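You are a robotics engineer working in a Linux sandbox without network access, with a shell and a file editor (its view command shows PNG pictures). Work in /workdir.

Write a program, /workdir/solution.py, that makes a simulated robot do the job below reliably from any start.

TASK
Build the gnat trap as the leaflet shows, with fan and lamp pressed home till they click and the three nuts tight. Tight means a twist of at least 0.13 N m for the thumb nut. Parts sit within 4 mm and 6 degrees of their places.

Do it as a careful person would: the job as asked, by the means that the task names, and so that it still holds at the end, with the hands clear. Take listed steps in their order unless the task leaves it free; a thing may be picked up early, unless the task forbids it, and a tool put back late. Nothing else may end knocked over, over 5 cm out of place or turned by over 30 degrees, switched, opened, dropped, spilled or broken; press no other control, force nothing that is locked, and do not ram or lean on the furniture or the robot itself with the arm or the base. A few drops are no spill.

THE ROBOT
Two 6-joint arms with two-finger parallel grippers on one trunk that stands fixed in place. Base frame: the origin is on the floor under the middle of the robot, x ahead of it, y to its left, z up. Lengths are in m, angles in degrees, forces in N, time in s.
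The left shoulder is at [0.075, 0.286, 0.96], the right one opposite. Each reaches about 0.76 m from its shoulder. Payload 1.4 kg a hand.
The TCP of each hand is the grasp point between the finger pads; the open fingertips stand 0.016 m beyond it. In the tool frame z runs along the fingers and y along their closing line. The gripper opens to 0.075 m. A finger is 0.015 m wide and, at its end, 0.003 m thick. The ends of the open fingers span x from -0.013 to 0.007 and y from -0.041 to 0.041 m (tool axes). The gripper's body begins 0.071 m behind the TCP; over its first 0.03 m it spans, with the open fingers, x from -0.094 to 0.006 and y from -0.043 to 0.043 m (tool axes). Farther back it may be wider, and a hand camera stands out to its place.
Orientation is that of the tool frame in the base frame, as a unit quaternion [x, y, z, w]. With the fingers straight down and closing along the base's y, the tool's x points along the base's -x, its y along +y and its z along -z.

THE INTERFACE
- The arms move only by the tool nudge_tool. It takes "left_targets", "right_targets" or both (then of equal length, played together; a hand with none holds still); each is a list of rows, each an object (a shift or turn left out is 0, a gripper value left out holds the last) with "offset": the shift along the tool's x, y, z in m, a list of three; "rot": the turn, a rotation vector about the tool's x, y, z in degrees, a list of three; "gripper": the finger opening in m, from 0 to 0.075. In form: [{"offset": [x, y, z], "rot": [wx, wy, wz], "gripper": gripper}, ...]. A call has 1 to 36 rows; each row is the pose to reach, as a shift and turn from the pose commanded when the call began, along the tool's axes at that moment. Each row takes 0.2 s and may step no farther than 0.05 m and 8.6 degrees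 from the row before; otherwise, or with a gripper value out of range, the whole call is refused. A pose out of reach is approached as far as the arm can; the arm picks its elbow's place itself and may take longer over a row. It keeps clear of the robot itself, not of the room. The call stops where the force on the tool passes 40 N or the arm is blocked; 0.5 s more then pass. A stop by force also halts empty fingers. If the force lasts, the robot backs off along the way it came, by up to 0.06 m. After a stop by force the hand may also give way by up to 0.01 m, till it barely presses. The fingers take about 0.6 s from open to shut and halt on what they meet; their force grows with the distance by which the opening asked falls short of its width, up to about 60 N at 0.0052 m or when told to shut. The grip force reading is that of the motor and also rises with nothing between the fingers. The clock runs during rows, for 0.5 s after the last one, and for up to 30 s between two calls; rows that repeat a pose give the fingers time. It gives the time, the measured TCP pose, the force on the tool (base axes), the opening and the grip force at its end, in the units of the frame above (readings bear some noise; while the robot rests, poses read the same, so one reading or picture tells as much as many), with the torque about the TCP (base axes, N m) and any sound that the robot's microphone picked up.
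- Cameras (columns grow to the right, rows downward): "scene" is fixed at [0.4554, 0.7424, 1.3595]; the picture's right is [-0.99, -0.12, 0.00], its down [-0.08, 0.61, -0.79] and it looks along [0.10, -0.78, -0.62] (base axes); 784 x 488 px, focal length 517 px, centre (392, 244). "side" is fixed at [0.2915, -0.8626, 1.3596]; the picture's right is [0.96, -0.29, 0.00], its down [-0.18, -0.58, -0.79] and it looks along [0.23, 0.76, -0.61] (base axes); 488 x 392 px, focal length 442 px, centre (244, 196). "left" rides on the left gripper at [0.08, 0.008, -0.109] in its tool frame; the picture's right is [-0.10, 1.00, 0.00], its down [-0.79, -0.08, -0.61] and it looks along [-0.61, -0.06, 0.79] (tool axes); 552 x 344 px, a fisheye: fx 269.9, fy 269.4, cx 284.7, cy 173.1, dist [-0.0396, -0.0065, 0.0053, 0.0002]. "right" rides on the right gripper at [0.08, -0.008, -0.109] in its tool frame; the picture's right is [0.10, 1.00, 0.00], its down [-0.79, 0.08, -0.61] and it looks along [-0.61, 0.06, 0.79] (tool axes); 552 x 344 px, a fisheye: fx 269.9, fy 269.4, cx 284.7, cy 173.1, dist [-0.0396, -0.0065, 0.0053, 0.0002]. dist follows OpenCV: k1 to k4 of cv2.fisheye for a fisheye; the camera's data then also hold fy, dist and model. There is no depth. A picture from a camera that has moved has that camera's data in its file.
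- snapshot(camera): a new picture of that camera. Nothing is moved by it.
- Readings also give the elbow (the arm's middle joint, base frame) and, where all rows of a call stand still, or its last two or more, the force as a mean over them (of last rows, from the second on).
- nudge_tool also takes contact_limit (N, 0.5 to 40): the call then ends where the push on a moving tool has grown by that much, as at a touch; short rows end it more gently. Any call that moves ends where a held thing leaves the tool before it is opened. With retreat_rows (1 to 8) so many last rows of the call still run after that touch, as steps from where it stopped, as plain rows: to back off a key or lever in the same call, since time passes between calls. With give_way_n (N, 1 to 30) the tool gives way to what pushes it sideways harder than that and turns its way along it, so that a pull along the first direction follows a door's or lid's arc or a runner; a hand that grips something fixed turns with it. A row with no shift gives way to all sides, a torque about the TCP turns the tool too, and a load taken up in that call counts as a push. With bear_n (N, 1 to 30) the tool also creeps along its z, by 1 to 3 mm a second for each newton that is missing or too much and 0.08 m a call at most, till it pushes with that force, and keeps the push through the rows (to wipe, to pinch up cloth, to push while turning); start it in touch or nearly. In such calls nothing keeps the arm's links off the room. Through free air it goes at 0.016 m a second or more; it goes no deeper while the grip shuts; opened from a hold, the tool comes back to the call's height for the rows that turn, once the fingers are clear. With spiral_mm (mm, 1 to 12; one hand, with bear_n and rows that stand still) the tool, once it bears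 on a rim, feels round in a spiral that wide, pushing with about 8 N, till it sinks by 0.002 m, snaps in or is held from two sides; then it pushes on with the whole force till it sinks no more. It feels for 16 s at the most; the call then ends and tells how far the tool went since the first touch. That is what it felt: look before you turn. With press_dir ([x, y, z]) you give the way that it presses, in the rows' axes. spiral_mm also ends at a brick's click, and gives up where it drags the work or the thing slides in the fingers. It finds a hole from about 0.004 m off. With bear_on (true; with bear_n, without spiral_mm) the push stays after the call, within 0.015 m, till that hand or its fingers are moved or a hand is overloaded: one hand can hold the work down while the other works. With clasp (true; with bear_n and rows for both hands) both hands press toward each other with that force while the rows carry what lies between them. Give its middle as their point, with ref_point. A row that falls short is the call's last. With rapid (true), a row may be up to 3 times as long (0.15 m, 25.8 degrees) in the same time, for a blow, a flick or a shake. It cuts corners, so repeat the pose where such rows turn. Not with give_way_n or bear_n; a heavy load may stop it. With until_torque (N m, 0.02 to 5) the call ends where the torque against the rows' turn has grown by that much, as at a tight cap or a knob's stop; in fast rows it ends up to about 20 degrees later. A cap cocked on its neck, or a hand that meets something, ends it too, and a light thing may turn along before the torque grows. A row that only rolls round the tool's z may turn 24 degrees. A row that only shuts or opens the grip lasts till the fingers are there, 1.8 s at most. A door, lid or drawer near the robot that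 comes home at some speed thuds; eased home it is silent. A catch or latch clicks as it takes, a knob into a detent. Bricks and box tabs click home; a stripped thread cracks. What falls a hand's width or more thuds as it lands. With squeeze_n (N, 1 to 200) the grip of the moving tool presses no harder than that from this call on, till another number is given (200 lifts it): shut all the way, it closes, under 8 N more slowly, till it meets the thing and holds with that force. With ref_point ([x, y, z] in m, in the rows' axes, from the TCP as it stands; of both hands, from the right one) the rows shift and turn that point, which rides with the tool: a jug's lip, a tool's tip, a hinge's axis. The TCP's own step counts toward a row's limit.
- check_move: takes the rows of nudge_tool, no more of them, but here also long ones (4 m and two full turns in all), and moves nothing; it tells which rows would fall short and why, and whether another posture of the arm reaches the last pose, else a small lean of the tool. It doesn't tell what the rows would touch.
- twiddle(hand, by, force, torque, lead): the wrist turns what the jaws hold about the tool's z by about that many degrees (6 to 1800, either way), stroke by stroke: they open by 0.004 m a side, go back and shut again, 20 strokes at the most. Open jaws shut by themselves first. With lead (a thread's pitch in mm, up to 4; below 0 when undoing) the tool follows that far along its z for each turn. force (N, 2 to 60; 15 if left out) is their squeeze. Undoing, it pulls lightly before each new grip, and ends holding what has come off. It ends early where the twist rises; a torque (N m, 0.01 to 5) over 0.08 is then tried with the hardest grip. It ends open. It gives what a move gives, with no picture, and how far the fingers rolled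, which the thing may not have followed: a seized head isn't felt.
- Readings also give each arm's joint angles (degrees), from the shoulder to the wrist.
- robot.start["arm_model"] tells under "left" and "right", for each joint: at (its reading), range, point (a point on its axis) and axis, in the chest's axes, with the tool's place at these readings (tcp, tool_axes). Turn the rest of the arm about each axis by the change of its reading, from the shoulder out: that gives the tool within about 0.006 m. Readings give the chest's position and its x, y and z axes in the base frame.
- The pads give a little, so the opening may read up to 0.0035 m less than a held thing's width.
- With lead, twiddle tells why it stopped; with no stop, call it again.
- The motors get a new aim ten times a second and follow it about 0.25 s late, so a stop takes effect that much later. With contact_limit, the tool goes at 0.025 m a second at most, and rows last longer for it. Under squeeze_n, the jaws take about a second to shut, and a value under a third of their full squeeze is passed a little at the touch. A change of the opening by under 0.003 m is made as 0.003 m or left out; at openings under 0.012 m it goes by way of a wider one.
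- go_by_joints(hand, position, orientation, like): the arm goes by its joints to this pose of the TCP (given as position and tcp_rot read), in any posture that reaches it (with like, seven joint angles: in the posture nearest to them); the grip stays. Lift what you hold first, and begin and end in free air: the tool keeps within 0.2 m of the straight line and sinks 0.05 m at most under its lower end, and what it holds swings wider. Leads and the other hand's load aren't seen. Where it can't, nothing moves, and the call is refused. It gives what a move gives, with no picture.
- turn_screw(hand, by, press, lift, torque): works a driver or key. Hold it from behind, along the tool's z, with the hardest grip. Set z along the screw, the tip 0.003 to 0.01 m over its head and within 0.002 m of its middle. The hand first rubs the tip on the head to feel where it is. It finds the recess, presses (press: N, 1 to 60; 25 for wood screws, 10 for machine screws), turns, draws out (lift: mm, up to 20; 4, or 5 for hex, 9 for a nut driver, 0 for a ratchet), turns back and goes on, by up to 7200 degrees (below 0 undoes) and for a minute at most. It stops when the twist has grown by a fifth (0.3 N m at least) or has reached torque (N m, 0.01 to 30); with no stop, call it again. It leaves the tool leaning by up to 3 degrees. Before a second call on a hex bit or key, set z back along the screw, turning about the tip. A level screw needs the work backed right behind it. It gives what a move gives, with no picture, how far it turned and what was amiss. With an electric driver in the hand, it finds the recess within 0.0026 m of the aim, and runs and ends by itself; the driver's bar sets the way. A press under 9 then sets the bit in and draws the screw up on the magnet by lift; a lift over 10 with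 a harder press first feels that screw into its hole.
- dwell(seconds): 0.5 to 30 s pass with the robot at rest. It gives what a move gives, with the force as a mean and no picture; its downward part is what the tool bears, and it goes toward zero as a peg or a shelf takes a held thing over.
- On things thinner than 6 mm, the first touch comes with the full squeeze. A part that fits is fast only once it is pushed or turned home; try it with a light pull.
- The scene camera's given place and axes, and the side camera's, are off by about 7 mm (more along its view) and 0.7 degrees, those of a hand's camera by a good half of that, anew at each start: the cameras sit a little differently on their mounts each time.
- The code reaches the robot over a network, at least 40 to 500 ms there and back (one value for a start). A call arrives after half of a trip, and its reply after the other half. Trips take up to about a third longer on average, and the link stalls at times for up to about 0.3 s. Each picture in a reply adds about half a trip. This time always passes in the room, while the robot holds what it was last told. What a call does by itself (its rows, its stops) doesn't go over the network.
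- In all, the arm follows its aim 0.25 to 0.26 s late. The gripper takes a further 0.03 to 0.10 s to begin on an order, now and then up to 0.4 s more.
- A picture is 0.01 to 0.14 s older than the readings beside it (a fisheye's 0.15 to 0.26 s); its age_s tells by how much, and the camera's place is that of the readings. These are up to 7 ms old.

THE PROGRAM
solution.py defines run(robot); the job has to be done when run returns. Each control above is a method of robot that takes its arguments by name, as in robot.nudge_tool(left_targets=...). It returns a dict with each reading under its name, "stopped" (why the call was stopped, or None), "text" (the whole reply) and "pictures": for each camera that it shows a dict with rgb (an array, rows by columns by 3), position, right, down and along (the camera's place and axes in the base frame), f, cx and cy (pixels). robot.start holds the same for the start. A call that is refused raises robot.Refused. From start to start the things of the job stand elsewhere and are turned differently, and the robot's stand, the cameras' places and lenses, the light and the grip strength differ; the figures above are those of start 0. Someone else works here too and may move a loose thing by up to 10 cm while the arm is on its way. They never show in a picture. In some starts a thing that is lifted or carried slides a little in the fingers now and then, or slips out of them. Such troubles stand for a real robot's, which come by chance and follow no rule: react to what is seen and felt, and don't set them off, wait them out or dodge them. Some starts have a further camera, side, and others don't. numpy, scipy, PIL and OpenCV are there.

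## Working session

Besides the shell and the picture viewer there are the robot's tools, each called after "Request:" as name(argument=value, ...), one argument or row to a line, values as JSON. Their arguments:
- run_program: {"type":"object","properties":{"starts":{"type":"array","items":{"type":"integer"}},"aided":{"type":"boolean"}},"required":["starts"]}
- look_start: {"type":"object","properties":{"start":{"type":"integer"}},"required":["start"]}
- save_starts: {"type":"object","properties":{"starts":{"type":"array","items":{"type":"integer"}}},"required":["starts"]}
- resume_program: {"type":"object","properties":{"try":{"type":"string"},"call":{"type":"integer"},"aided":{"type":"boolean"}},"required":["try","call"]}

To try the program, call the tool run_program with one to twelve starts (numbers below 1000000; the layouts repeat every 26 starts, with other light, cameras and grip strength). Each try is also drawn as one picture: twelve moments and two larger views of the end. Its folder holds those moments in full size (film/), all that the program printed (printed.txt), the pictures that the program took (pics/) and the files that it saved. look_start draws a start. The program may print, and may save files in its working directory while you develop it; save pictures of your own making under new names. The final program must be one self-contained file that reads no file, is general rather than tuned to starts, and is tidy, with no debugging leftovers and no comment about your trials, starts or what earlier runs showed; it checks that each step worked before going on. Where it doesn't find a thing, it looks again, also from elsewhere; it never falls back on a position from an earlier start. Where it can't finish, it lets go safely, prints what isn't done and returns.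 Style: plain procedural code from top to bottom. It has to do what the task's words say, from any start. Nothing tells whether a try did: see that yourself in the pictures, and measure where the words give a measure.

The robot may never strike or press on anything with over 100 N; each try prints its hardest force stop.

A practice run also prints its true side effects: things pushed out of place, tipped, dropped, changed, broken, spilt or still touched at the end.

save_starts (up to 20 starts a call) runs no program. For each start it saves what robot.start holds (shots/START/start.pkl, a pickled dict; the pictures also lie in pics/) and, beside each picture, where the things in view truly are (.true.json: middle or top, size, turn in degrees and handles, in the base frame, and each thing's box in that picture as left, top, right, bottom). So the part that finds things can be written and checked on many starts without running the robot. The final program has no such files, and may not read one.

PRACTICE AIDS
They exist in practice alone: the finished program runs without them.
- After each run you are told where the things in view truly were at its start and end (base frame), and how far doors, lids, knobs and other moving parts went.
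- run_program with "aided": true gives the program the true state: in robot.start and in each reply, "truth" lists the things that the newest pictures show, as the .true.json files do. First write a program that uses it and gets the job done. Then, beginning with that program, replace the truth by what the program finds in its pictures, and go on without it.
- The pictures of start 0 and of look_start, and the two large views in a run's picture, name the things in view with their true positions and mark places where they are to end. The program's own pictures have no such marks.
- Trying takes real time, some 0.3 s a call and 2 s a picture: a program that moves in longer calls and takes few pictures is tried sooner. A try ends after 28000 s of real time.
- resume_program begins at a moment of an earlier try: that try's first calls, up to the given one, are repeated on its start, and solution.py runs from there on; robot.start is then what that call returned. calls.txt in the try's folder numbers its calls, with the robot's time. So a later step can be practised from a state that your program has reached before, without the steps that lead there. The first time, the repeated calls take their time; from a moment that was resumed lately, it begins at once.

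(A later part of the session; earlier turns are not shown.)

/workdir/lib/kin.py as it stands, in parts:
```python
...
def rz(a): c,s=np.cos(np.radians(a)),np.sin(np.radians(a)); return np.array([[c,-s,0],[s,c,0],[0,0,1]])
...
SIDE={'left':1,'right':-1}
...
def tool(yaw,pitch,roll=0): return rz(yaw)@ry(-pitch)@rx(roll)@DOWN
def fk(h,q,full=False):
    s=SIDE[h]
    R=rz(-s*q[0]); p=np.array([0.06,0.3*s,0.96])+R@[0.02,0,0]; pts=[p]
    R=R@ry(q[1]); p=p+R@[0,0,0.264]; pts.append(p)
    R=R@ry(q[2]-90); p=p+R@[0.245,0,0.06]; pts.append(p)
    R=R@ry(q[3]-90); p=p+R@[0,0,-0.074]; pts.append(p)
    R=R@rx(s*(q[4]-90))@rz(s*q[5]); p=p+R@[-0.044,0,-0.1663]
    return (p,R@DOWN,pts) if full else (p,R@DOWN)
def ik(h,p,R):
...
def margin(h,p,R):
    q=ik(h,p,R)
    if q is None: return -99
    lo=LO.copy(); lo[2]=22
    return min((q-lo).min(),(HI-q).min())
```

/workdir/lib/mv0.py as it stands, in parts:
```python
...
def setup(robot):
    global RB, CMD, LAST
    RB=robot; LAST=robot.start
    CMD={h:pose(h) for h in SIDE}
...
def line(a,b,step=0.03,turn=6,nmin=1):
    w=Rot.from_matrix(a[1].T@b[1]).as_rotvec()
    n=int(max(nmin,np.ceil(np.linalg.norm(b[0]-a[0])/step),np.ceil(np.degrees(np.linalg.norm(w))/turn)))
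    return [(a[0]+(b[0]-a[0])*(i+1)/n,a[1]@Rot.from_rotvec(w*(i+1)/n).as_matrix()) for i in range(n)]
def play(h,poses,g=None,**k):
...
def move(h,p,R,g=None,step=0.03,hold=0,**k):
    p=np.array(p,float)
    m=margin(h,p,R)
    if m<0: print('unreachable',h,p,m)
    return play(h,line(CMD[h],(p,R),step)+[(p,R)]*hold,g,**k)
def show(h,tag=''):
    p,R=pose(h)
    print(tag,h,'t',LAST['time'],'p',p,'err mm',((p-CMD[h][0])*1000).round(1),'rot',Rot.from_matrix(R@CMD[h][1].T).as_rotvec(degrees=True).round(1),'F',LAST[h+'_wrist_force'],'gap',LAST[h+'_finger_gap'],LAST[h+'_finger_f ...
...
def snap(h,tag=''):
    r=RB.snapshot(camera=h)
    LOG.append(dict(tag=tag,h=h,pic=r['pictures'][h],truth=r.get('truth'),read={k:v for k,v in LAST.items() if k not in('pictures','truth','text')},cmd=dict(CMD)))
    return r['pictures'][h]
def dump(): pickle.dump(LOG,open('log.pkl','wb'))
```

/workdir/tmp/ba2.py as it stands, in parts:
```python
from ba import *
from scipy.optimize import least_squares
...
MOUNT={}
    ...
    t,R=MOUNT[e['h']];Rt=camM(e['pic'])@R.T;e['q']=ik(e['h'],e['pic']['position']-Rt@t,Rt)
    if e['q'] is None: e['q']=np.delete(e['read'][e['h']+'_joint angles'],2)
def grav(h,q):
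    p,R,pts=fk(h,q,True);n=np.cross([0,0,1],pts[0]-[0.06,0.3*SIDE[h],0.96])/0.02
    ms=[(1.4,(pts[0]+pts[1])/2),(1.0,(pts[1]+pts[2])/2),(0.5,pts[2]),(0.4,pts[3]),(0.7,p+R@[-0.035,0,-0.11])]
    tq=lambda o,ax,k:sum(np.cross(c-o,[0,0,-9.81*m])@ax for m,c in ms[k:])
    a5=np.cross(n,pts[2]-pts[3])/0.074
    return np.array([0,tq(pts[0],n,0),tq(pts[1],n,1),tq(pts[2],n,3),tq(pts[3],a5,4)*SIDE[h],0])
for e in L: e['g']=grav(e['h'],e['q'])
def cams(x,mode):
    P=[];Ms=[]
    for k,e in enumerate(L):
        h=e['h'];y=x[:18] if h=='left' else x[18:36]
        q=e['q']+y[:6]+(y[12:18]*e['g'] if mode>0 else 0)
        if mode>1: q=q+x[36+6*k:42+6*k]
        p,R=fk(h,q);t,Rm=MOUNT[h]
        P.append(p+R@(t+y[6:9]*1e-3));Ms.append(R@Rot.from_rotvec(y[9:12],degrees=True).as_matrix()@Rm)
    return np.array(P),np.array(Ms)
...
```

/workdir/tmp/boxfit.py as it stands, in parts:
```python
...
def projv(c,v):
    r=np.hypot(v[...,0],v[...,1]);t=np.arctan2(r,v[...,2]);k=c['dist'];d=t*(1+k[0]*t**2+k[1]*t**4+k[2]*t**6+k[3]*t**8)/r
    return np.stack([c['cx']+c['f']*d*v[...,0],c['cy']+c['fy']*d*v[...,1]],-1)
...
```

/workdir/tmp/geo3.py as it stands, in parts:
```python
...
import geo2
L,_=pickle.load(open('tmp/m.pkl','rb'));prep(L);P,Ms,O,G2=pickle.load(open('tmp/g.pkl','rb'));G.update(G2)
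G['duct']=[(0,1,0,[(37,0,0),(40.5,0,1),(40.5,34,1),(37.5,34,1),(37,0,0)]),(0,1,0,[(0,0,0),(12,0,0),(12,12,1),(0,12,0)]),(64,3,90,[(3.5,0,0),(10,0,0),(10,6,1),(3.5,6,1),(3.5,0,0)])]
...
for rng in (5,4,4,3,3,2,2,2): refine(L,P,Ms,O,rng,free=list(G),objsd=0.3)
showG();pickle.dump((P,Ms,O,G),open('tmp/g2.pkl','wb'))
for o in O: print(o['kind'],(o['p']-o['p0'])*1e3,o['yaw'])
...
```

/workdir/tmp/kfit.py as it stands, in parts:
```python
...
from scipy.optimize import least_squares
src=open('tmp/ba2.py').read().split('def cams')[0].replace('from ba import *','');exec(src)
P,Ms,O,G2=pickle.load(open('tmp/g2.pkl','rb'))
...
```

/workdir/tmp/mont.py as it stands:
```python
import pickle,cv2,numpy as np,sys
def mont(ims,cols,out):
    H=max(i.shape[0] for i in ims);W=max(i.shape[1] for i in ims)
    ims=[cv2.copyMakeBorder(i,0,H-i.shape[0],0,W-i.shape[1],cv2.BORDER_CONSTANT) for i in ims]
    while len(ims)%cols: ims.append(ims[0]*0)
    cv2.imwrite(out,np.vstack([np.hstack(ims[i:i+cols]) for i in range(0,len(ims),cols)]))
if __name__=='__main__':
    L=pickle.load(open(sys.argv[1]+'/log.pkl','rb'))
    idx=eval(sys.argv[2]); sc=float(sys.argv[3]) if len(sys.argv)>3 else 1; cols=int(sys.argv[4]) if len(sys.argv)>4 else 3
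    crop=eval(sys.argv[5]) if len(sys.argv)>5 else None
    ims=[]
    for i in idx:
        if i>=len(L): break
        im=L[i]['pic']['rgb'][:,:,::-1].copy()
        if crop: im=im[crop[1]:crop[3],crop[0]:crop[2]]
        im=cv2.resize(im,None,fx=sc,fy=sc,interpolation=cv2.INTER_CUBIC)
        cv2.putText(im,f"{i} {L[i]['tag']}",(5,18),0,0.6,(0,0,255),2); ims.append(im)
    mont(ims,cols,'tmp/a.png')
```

View /workdir/tmp/a.png

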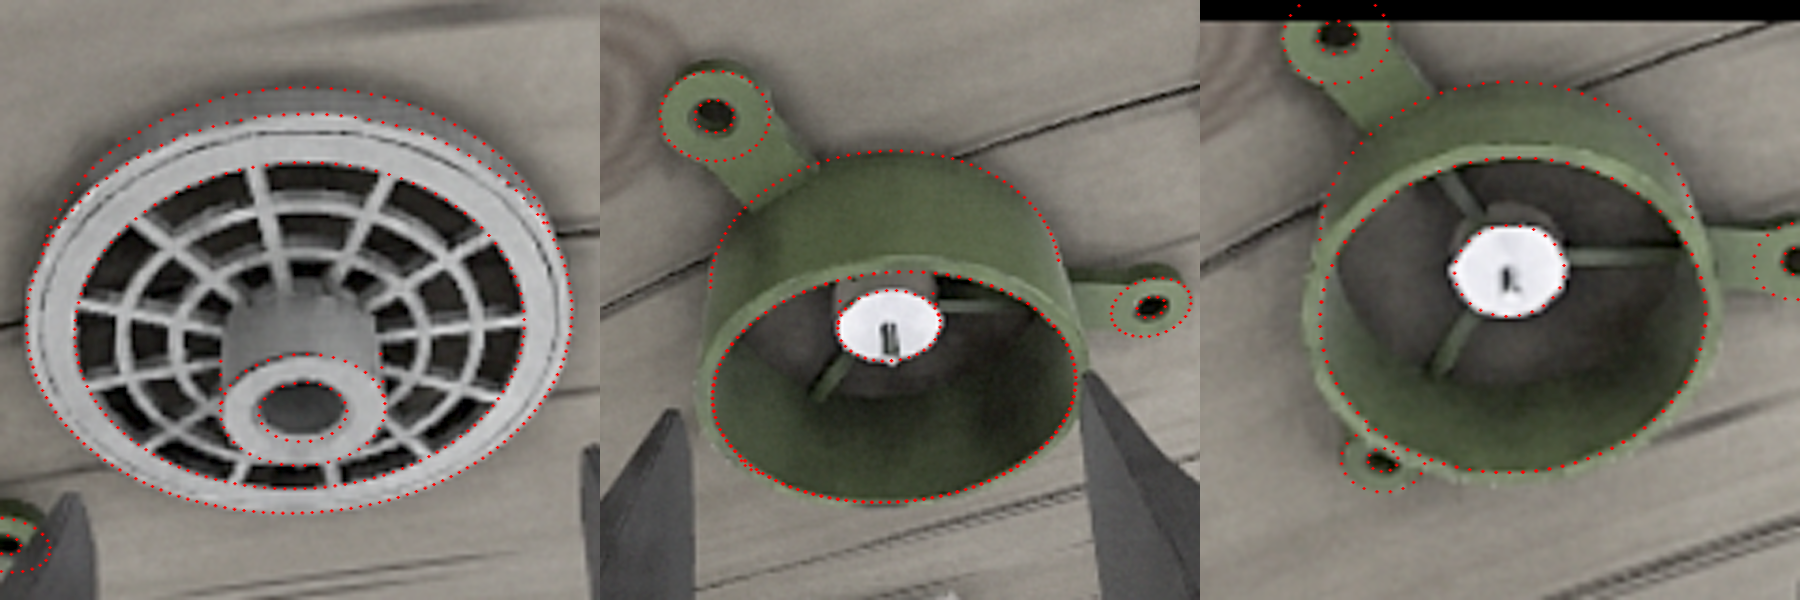

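```bash
cd /workdir; cat >> lib/mv0.py <<'E'
def jmove(h,p,R,g=None,hold=1,**k):
    q0=ik(h,*CMD[h]);q1=ik(h,np.array(p,float),R)
    if q1 is None or margin(h,p,R)<0: print('unreachable',h,p); return False
    n=int(np.ceil(np.abs(q1-q0).max()/4))+1
    play(h,[fk(h,q0+(q1-q0)*(i+1)/n) for i in range(n)]+[fk(h,q1)]*hold,g,**k); return True
CAMT={'left':np.array([0.08,0.008,-0.109]),'right':np.array([0.08,-0.008,-0.109])}
E
cat > tmp/t.py <<'E'
import sys;sys.path.insert(0,'lib')
from kin import *
for p,R in (([0.42,0.02,0.97],tool(0,0)),([0.40,0.03,0.97],tool(60,0)),([0.40,0.03,0.97],tool(-100,0)),([0.45,0.03,1.0],tool(-60,70)),([0.40,0.03,0.97],tool(-20,0)),([0.36,0.0,1.0],tool(-80,80))): print(ik('left',np.array(p),R),margin('left',p,R))
for p,R in (([0.42,-0.12,1.03],tool(80,35)),([0.40,-0.10,1.03],tool(90,35)),([0.38,-0.12,1.05],tool(90,40))): print(ik('right',np.array(p),R),margin('right',p,R))
E
python3 tmp/t.py
cat > tmp/e.py <<'E'
def run(robot):
    setup(robot)
    jmove('right',[0.35,-0.3,1.0],tool(10,20))
    jmove('left',[0.36,0.2,0.97],tool(0,0))
    jmove('right',[0.36,-0.10,1.08],tool(85,50))
    for p,R in (([0.33,0.06,0.97],tool(0,0)),([0.36,0.08,0.97],tool(70,0)),([0.36,0.10,0.97],tool(-90,0)),([0.36,0.08,0.97],tool(-45,0)),([0.36,0.03,1.0],tool(-80,70)),([0.42,0.06,1.0],tool(0,40))):
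        if jmove('left',p,R,g=0.075,hold=3):
            snap('right','open')
            move('left',p,R,g=0.016,hold=5); snap('right','16'); snap('left','16')
    move('left',p,R,g=0.0,hold=5); snap('right','0'); snap('left','0')
    jmove('left',[0.3,0.35,0.97],tool(0,10),g=0.075)
    jmove('right',[0.40,-0.2,1.03],tool(20,30))
    rod=np.array([0.49-0.032,-0.06-0.0554,0.895])
    for pit,d in ((30,0.07),(50,0.06),(60,0.05)):
        R=tool(25,pit); c=rod-R@np.array([-0.3,0.06,0.95])*d
        jmove('right',c-R@CAMT['right'],R,hold=2);show('right');snap('right','rod')
    dump()
E
cat lib/kin.py lib/mv0.py tmp/e.py > solution.py
```

```text
None -99
[32.64336442 37.58889178 56.79331093 85.61779729 90.         92.64336442] 2.3822027118122406
[ 43.31203294  47.6756006   39.37148799  92.9529114   90.
 -56.68796706] -4.952911403970006
[ 24.81769651   6.56686373 119.0590154  -11.62151279  57.21882517
 -13.55587979] 55.2188251741025
None -99
[ 28.18660229   0.6889883  134.48662376 -29.25666364  39.280082
 -12.4496938 ] 37.28008199544272
[ 19.16810009  17.41305157  75.00843785  68.73565413  59.94419523
 -55.73041533] 19.26434587137929
[ 22.4747255   18.09354138  73.77015255  73.15110206  57.99371383
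 -63.20482738] 14.848897942264259
[ 18.45810365  11.58333244  78.75045882  74.78821032  52.43076369
 -66.45618315] 13.211789683585408
```

Request:
run_program(
  starts=[12],
  aided=true,
)

```text
start 12: the program ran to its end; ended at 83 s after 45 calls; force stops 0; side effects: none; picture: runs/008_start12/film.png
truly, at the start (base frame, m): gnat trap base middle [0.49, -0.06, 0.807], turned -90.0 degrees; catch cup middle [0.412, 0.105, 0.74], turned -154.0 degrees; scent lure middle [0.38, 0.272, 0.732], turned -117.0 degrees; fan duct middle [0.553, 0.16, 0.737], turned 96.0 degrees; lamp grid middle [0.55, 0.295, 0.732], turned -90.0 degrees; rain roof middle [0.587, -0.303, 0.736], turned -176.0 degrees; short spacer middle [0.646, -0.081, 0.742], turned 80.0 degrees; long spacer middle [0.392, -0.195, 0.774], turned -89.0 degrees; short spacer middle [0.276, -0.174, 0.742], turned 44.0 degrees; long spacer middle [0.393, -0.245, 0.774], turned -89.0 degrees; short spacer middle [0.352, -0.201, 0.752], turned -40.0 degrees; long spacer middle [0.394, -0.295, 0.774], turned -89.0 degrees; fan rotor middle [0.478, 0.417, 0.73], turned 57.0 degrees; violet lamp middle [0.354, -0.123, 0.731], turned 146.0 degrees; thumb nut middle [0.511, -0.519, 0.726], turned 28.0 degrees; thumb nut middle [0.447, -0.195, 0.726], turned -67.0 degrees
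truly, at the end (base frame, m): gnat trap base middle [0.49, -0.06, 0.807], turned -90.0 degrees; catch cup middle [0.412, 0.105, 0.74], turned -154.0 degrees; scent lure middle [0.38, 0.272, 0.732], turned -117.0 degrees; fan duct middle [0.553, 0.16, 0.737], turned 96.0 degrees; lamp grid middle [0.55, 0.295, 0.732], turned -90.0 degrees; rain roof middle [0.587, -0.303, 0.736], turned -176.0 degrees; short spacer middle [0.646, -0.081, 0.742], turned 80.0 degrees; long spacer middle [0.392, -0.195, 0.774], turned -89.0 degrees; short spacer middle [0.276, -0.174, 0.742], turned 44.0 degrees; long spacer middle [0.393, -0.245, 0.774], turned -89.0 degrees; short spacer middle [0.352, -0.201, 0.752], turned -40.0 degrees; long spacer middle [0.394, -0.295, 0.774], turned -89.0 degrees; fan rotor middle [0.478, 0.417, 0.73], turned 57.0 degrees; violet lamp middle [0.354, -0.123, 0.731], turned 146.0 degrees; thumb nut middle [0.511, -0.519, 0.726], turned 28.0 degrees; thumb nut middle [0.447, -0.195, 0.726], turned -67.0 degrees
 right t 76.0 p [ 0.5218 -0.0805  0.8881] err mm [-0.2  0.9  0.4] rot [-0.  -0.   0.1] F [-2.5, -0.6, -0.6] gap 0.075 0.1
 right t 79.5 p [ 0.5277 -0.0775  0.9075] err mm [-0.7  0.2 -1.6] rot [-0.2  0.3  0.1] F [2.8, 0.8, -0.1] gap 0.075 0.2
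 right t 82.2 p [ 0.5334 -0.0745  0.9189] err mm [-0.2  0.1 -1.6] rot [-0.1  0.3 -0.1] F [3.4, 1.8, -0.4] gap 0.075 0.0
```

```bash
cd /workdir; cat runs/008_start12/printed.txt | head; python3 - <<'E'
import sys;sys.path.insert(0,'tmp')
from mont import *
L=pickle.load(open('runs/008_start12/log.pkl','rb'))
ims=[]
for i,e in enumerate(L):
    if e['h']=='right' and e['tag'] in('open','rod') or i in (1,len(L)-5,len(L)-4):
        im=(255*(e['pic']['rgb'][:,:,::-1]/255.)**0.6).astype(np.uint8);cv2.putText(im,f"{i} {e['tag']}",(5,18),0,0.6,(0,0,255),2);ims.append(im)
mont(ims,3,'tmp/a.png')
E
```

```text
 right t 76.0 p [ 0.5218 -0.0805  0.8881] err mm [-0.2  0.9  0.4] rot [-0.  -0.   0.1] F [-2.5, -0.6, -0.6] gap 0.075 0.1
 right t 79.5 p [ 0.5277 -0.0775  0.9075] err mm [-0.7  0.2 -1.6] rot [-0.2  0.3  0.1] F [2.8, 0.8, -0.1] gap 0.075 0.2
 right t 82.2 p [ 0.5334 -0.0745  0.9189] err mm [-0.2  0.1 -1.6] rot [-0.1  0.3 -0.1] F [3.4, 1.8, -0.4] gap 0.075 0.0
```

View /workdir/tmp/a.png

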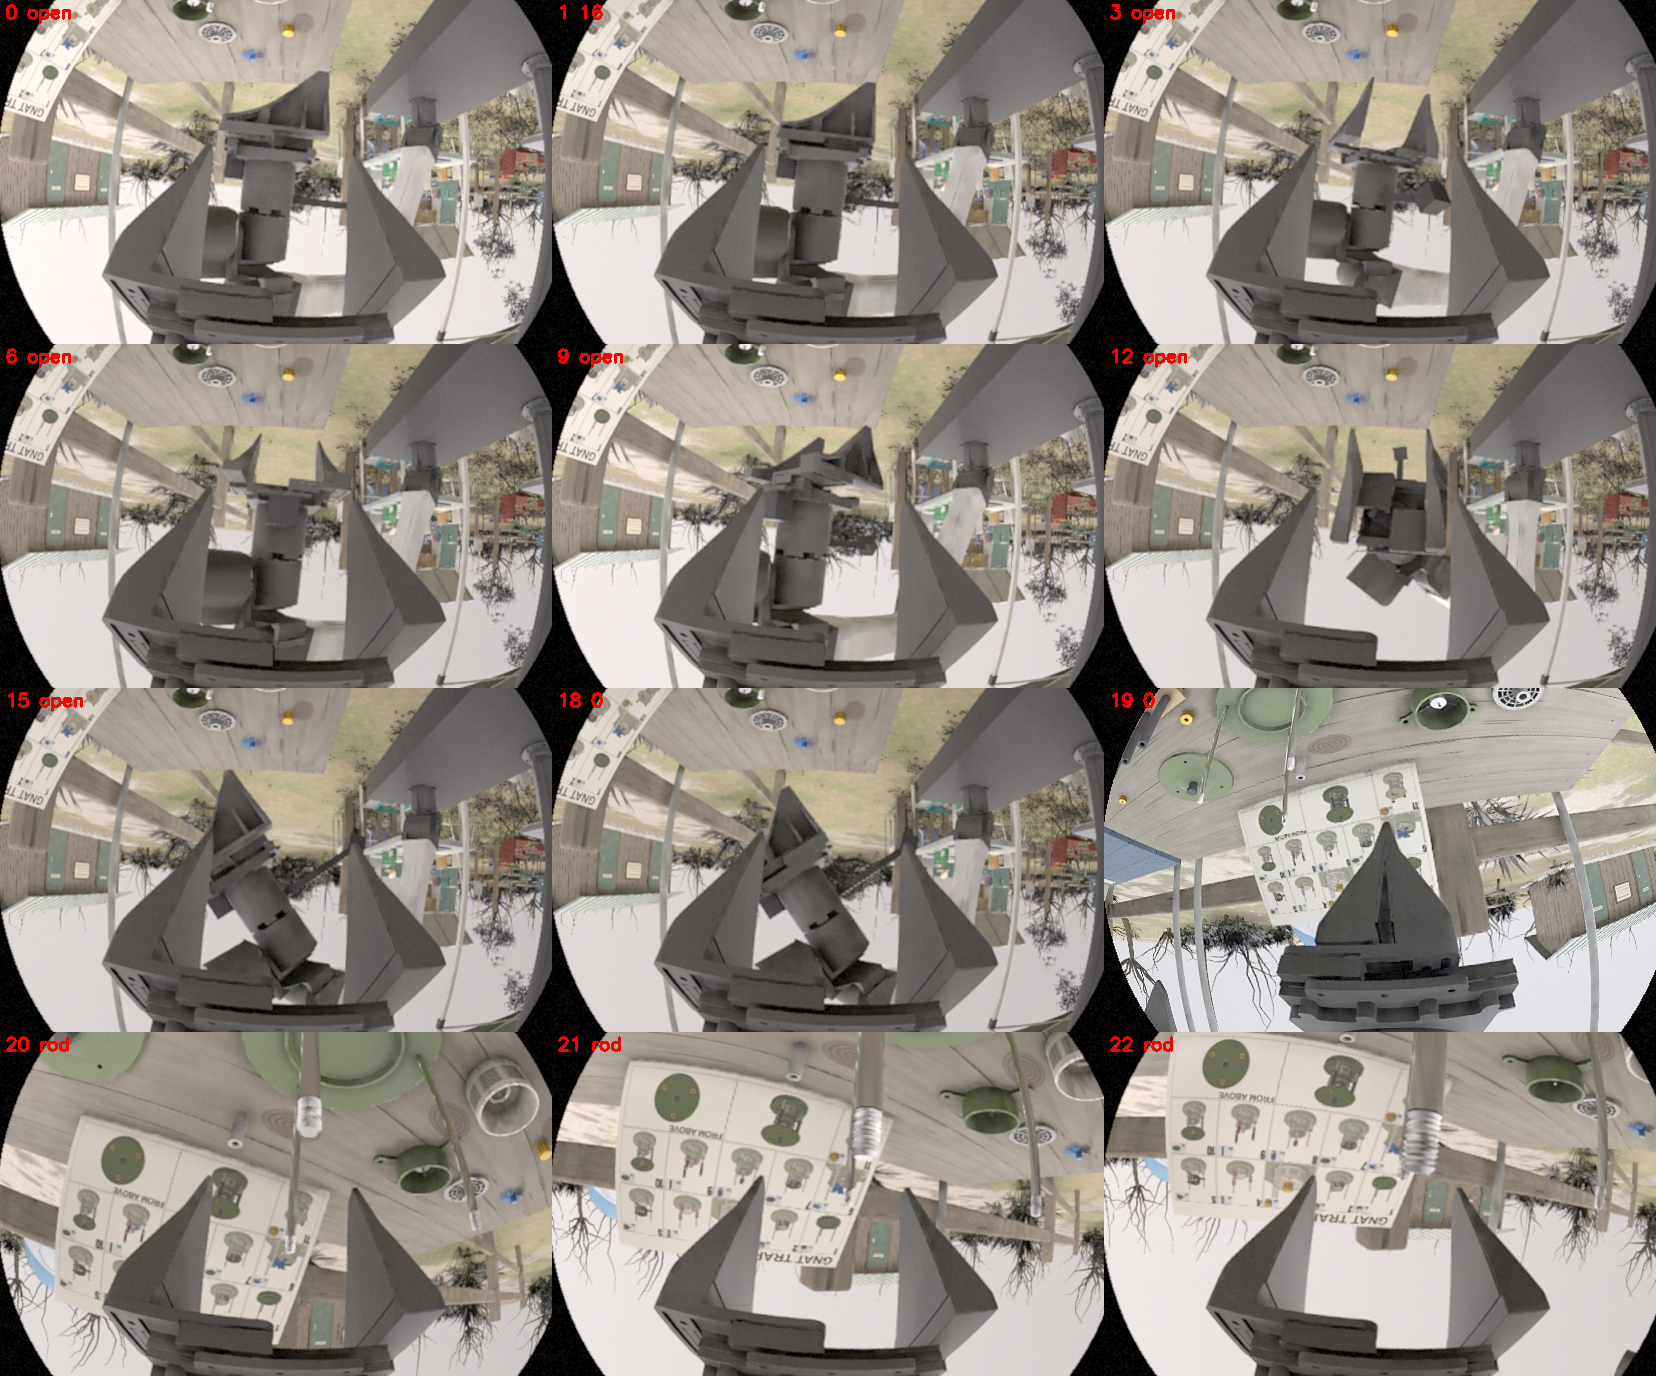

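```bash
cd /workdir; cat > tmp/hand.py <<'E'
from geo import *
src=open('tmp/ba2.py').read().split('def cams')[0].replace('from ba import *','');exec(src)
X={'left':np.array([-0.23,2.42,-1.38,2.32,-0.83,-3.52,-0.31,1.24,-5.21,-0.44,0.22,0.04,11.49,-1.47,4.18,-0.07,0.22,0.8,0.24,-0.7]),
'right':np.array([0.64,0.96,0.12,0.73,0.58,-1.27,3.46,1.31,3.15,-0.09,0.32,-0.1,10.02,-0.69,1.91,0.01,0.12,0.43,0.05,-0.83])}
def true(h,read):
    x=X[h];q0=np.delete(read[h+'_joint angles'],2);q=q0+x[:6];q[1:4]+=x[15:18]*grav(h,q0)[1:4]
    p,R=fk(h,q);t,Rm=MOUNT[h];B=Rot.from_rotvec([x[18],x[19],0],degrees=True).as_matrix();o=np.array([0.06,0.3*SIDE[h],0.96]);p=o+B@(p-o)+x[12:15]*1e-3;R=B@R
    return p,R,p+R@(t+x[6:9]*1e-3),R@Rot.from_rotvec(x[9:12],degrees=True).as_matrix()@Rm
L=pickle.load(open('runs/008_start12/log.pkl','rb'))
def view(i,ax,o,lo,hi,sc=3):
    e=L[i];p,R,_,_=true('left',e['read']);_,_,c,M=true('right',e['read'])
    u,v=np.meshgrid(np.arange(lo[0],hi[0],1/sc),np.arange(lo[1],hi[1],1/sc));Q=np.zeros(u.shape+(3,));Q[...,ax[0]]=u;Q[...,ax[1]]=v;Q[...,3-sum(ax)]=o
    m=projv(e['pic'],(p+Q@R.T*1e-3-c)@M).astype(np.float32)
    im=cv2.remap(e['pic']['rgb'][:,:,::-1],m[...,0],m[...,1],cv2.INTER_CUBIC);im=(255*np.clip(im/160.,0,1)**0.7).astype(np.uint8)
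    for a in range(-300,300,20):
        cv2.line(im,((a-lo[0])*sc,0),((a-lo[0])*sc,2000),(0,0,255) if a==0 else (255,120,0),1);cv2.putText(im,str(a),((a-lo[0])*sc+2,12),0,.4,(0,0,255))
        cv2.line(im,(0,(a-lo[1])*sc),(2000,(a-lo[1])*sc),(0,0,255) if a==0 else (255,120,0),1);cv2.putText(im,str(a),(0,(a-lo[1])*sc-2),0,.4,(0,0,255))
    print(i,'eye in tool',R.T@(c-p)*1e3)
    return im
mont([view(1,(0,2),-12,(-150,-240),(120,30)),view(7,(1,2),-20,(-100,-240),(100,30))],2,'tmp/a.png')
mont([view(12,(1,0),-75,(-90,-130),(90,110)),view(13,(1,0),-75,(-90,-130),(90,110)),view(4,(1,2),0,(-90,-210),(90,30))],3,'tmp/b.png')
E
python3 tmp/hand.py | tail -5
```

```text
1 eye in tool [ -40.21 -294.64 -121.9 ]
7 eye in tool [-334.19    6.97 -124.2 ]
12 eye in tool [-187.87  -44.2   206.61]
13 eye in tool [-187.49  -44.57  206.83]
4 eye in tool [ 291.33 -119.27 -122.46]
```

View /workdir/tmp/a.png

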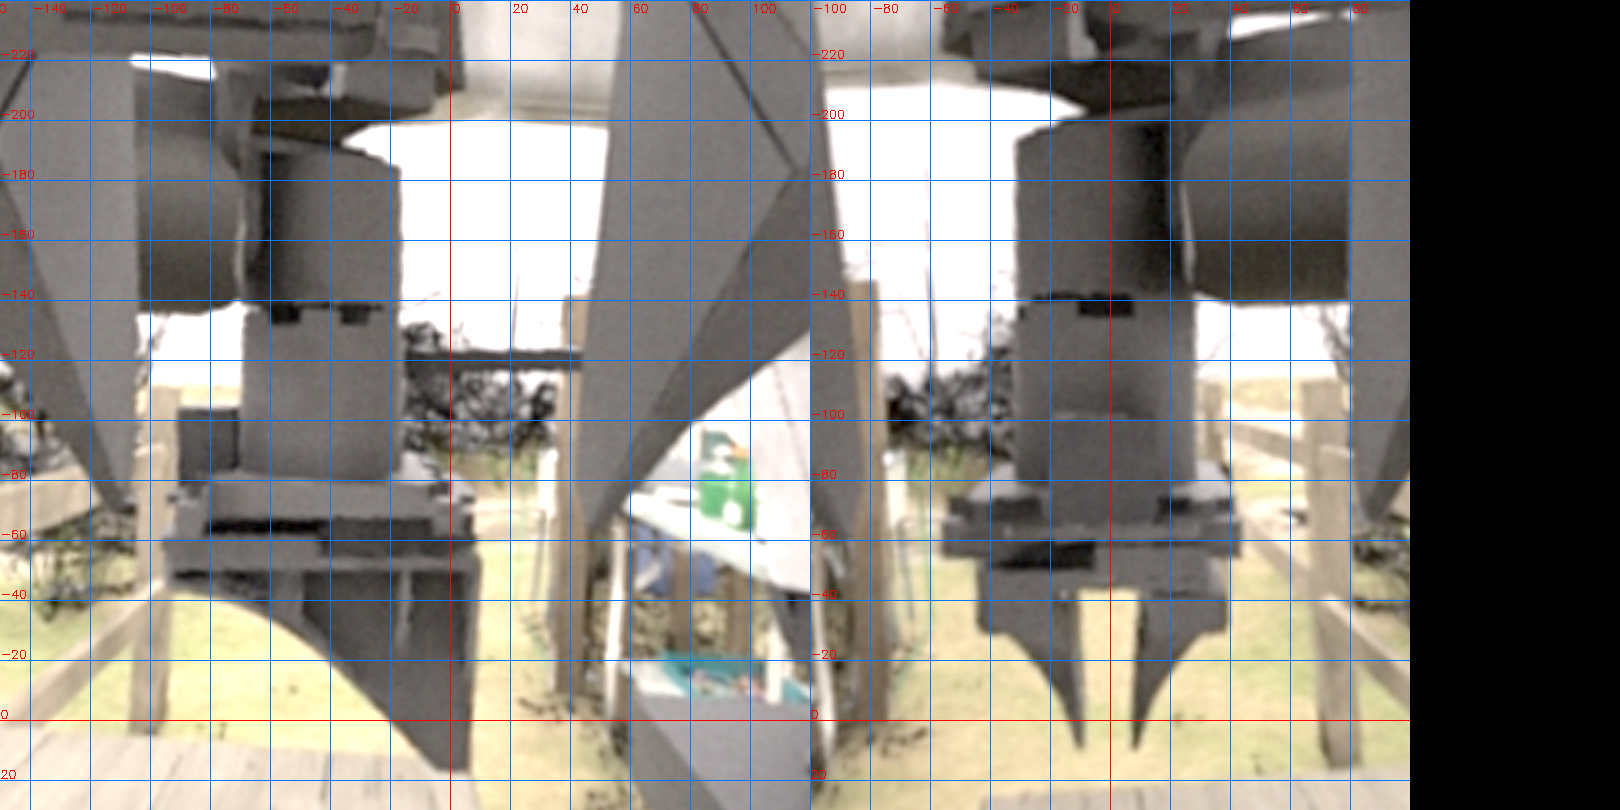

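View /workdir/tmp/b.png

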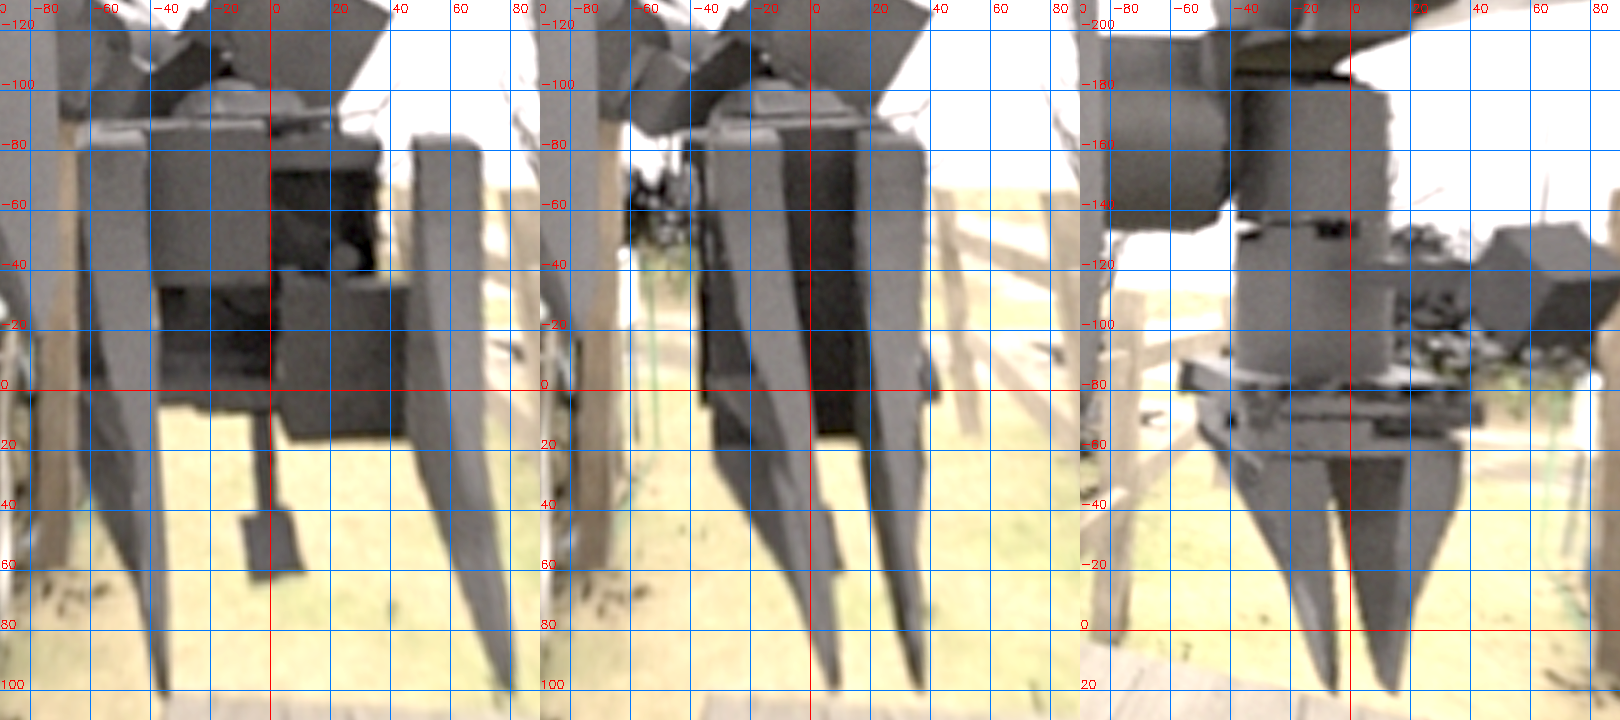

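```bash
cd /workdir; cat > tmp/meas.py <<'E'
from geo import *
L,_=pickle.load(open('tmp/m.pkl','rb'));P,Ms,O,G2=pickle.load(open('tmp/g2.pkl','rb'))
def plane(pic,c,M,o,ex,ey,half,step=10,size=440):
    sc=size/2/half;u,v=np.meshgrid((np.arange(size)-size/2)/sc,(np.arange(size)-size/2)/sc)
    m=projv(pic,(np.array(o)+(u[...,None]*ex+v[...,None]*ey)*1e-3-c)@M).astype(np.float32)
    im=cv2.remap(pic['rgb'][:,:,::-1],m[...,0],m[...,1],cv2.INTER_CUBIC);im=(255*(im/255.)**0.7).astype(np.uint8)
    for a in range(-200,200,step):
        k=int(round(size/2+a*sc));cv2.line(im,(k,0),(k,size),(0,0,255) if a==0 else (255,120,0),1);cv2.line(im,(0,k),(size,k),(0,0,255) if a==0 else (255,120,0),1);cv2.putText(im,str(a),(k+2,12),0,.35,(0,0,255));cv2.putText(im,str(a),(0,k-2),0,.35,(0,0,255))
    return im
ex,ey,ez=np.eye(3)
V=lambda i,*a,**k:plane(L[i]['pic'],P[i],Ms[i],*a,**k)
def facing(i,o,**k):
    d=np.array(o)-P[i];d[2]=0;d/=np.linalg.norm(d);return V(i,o,np.cross(d,ez),-ez,**k)
ims=[V(35,[0.393,-0.245,0.73],rz(1)@ey,rz(1)@ex,100,20),V(18,[0.36,-0.03,0.74],ey,ex,50),V(25,[0.36,-0.03,0.74],ey,ex,50),V(40,[0.354,-0.123,0.731],rz(146)@ex,rz(146)@ey,32,5),
 V(8,[0.478,0.417,0.726],ey,ex,40),facing(9,[0.478,0.417,0.72],half=40),facing(30,[0.587,-0.303,0.74],half=40,step=5),facing(14,[0.553+.0157,0.16+.002,0.73],half=30,step=5)]
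mont(ims,4,'tmp/a.png')
L2=pickle.load(open('runs/008_start12/log.pkl','rb'))
mont([cv2.resize(L2[i]['pic']['rgb'][y:y+100,x:x+80,::-1],None,fx=5,fy=5,interpolation=cv2.INTER_CUBIC) for i,x,y in((20,270,30),(21,275,50),(22,280,60))]+[cv2.resize(L[30]['pic']['rgb'][10:135,140:440,::-1],None,fx=2,fy=2,interpolation=cv2.INTER_CUBIC)],4,'tmp/b.png')
E
python3 tmp/meas.py
```

```text
(no output)
```

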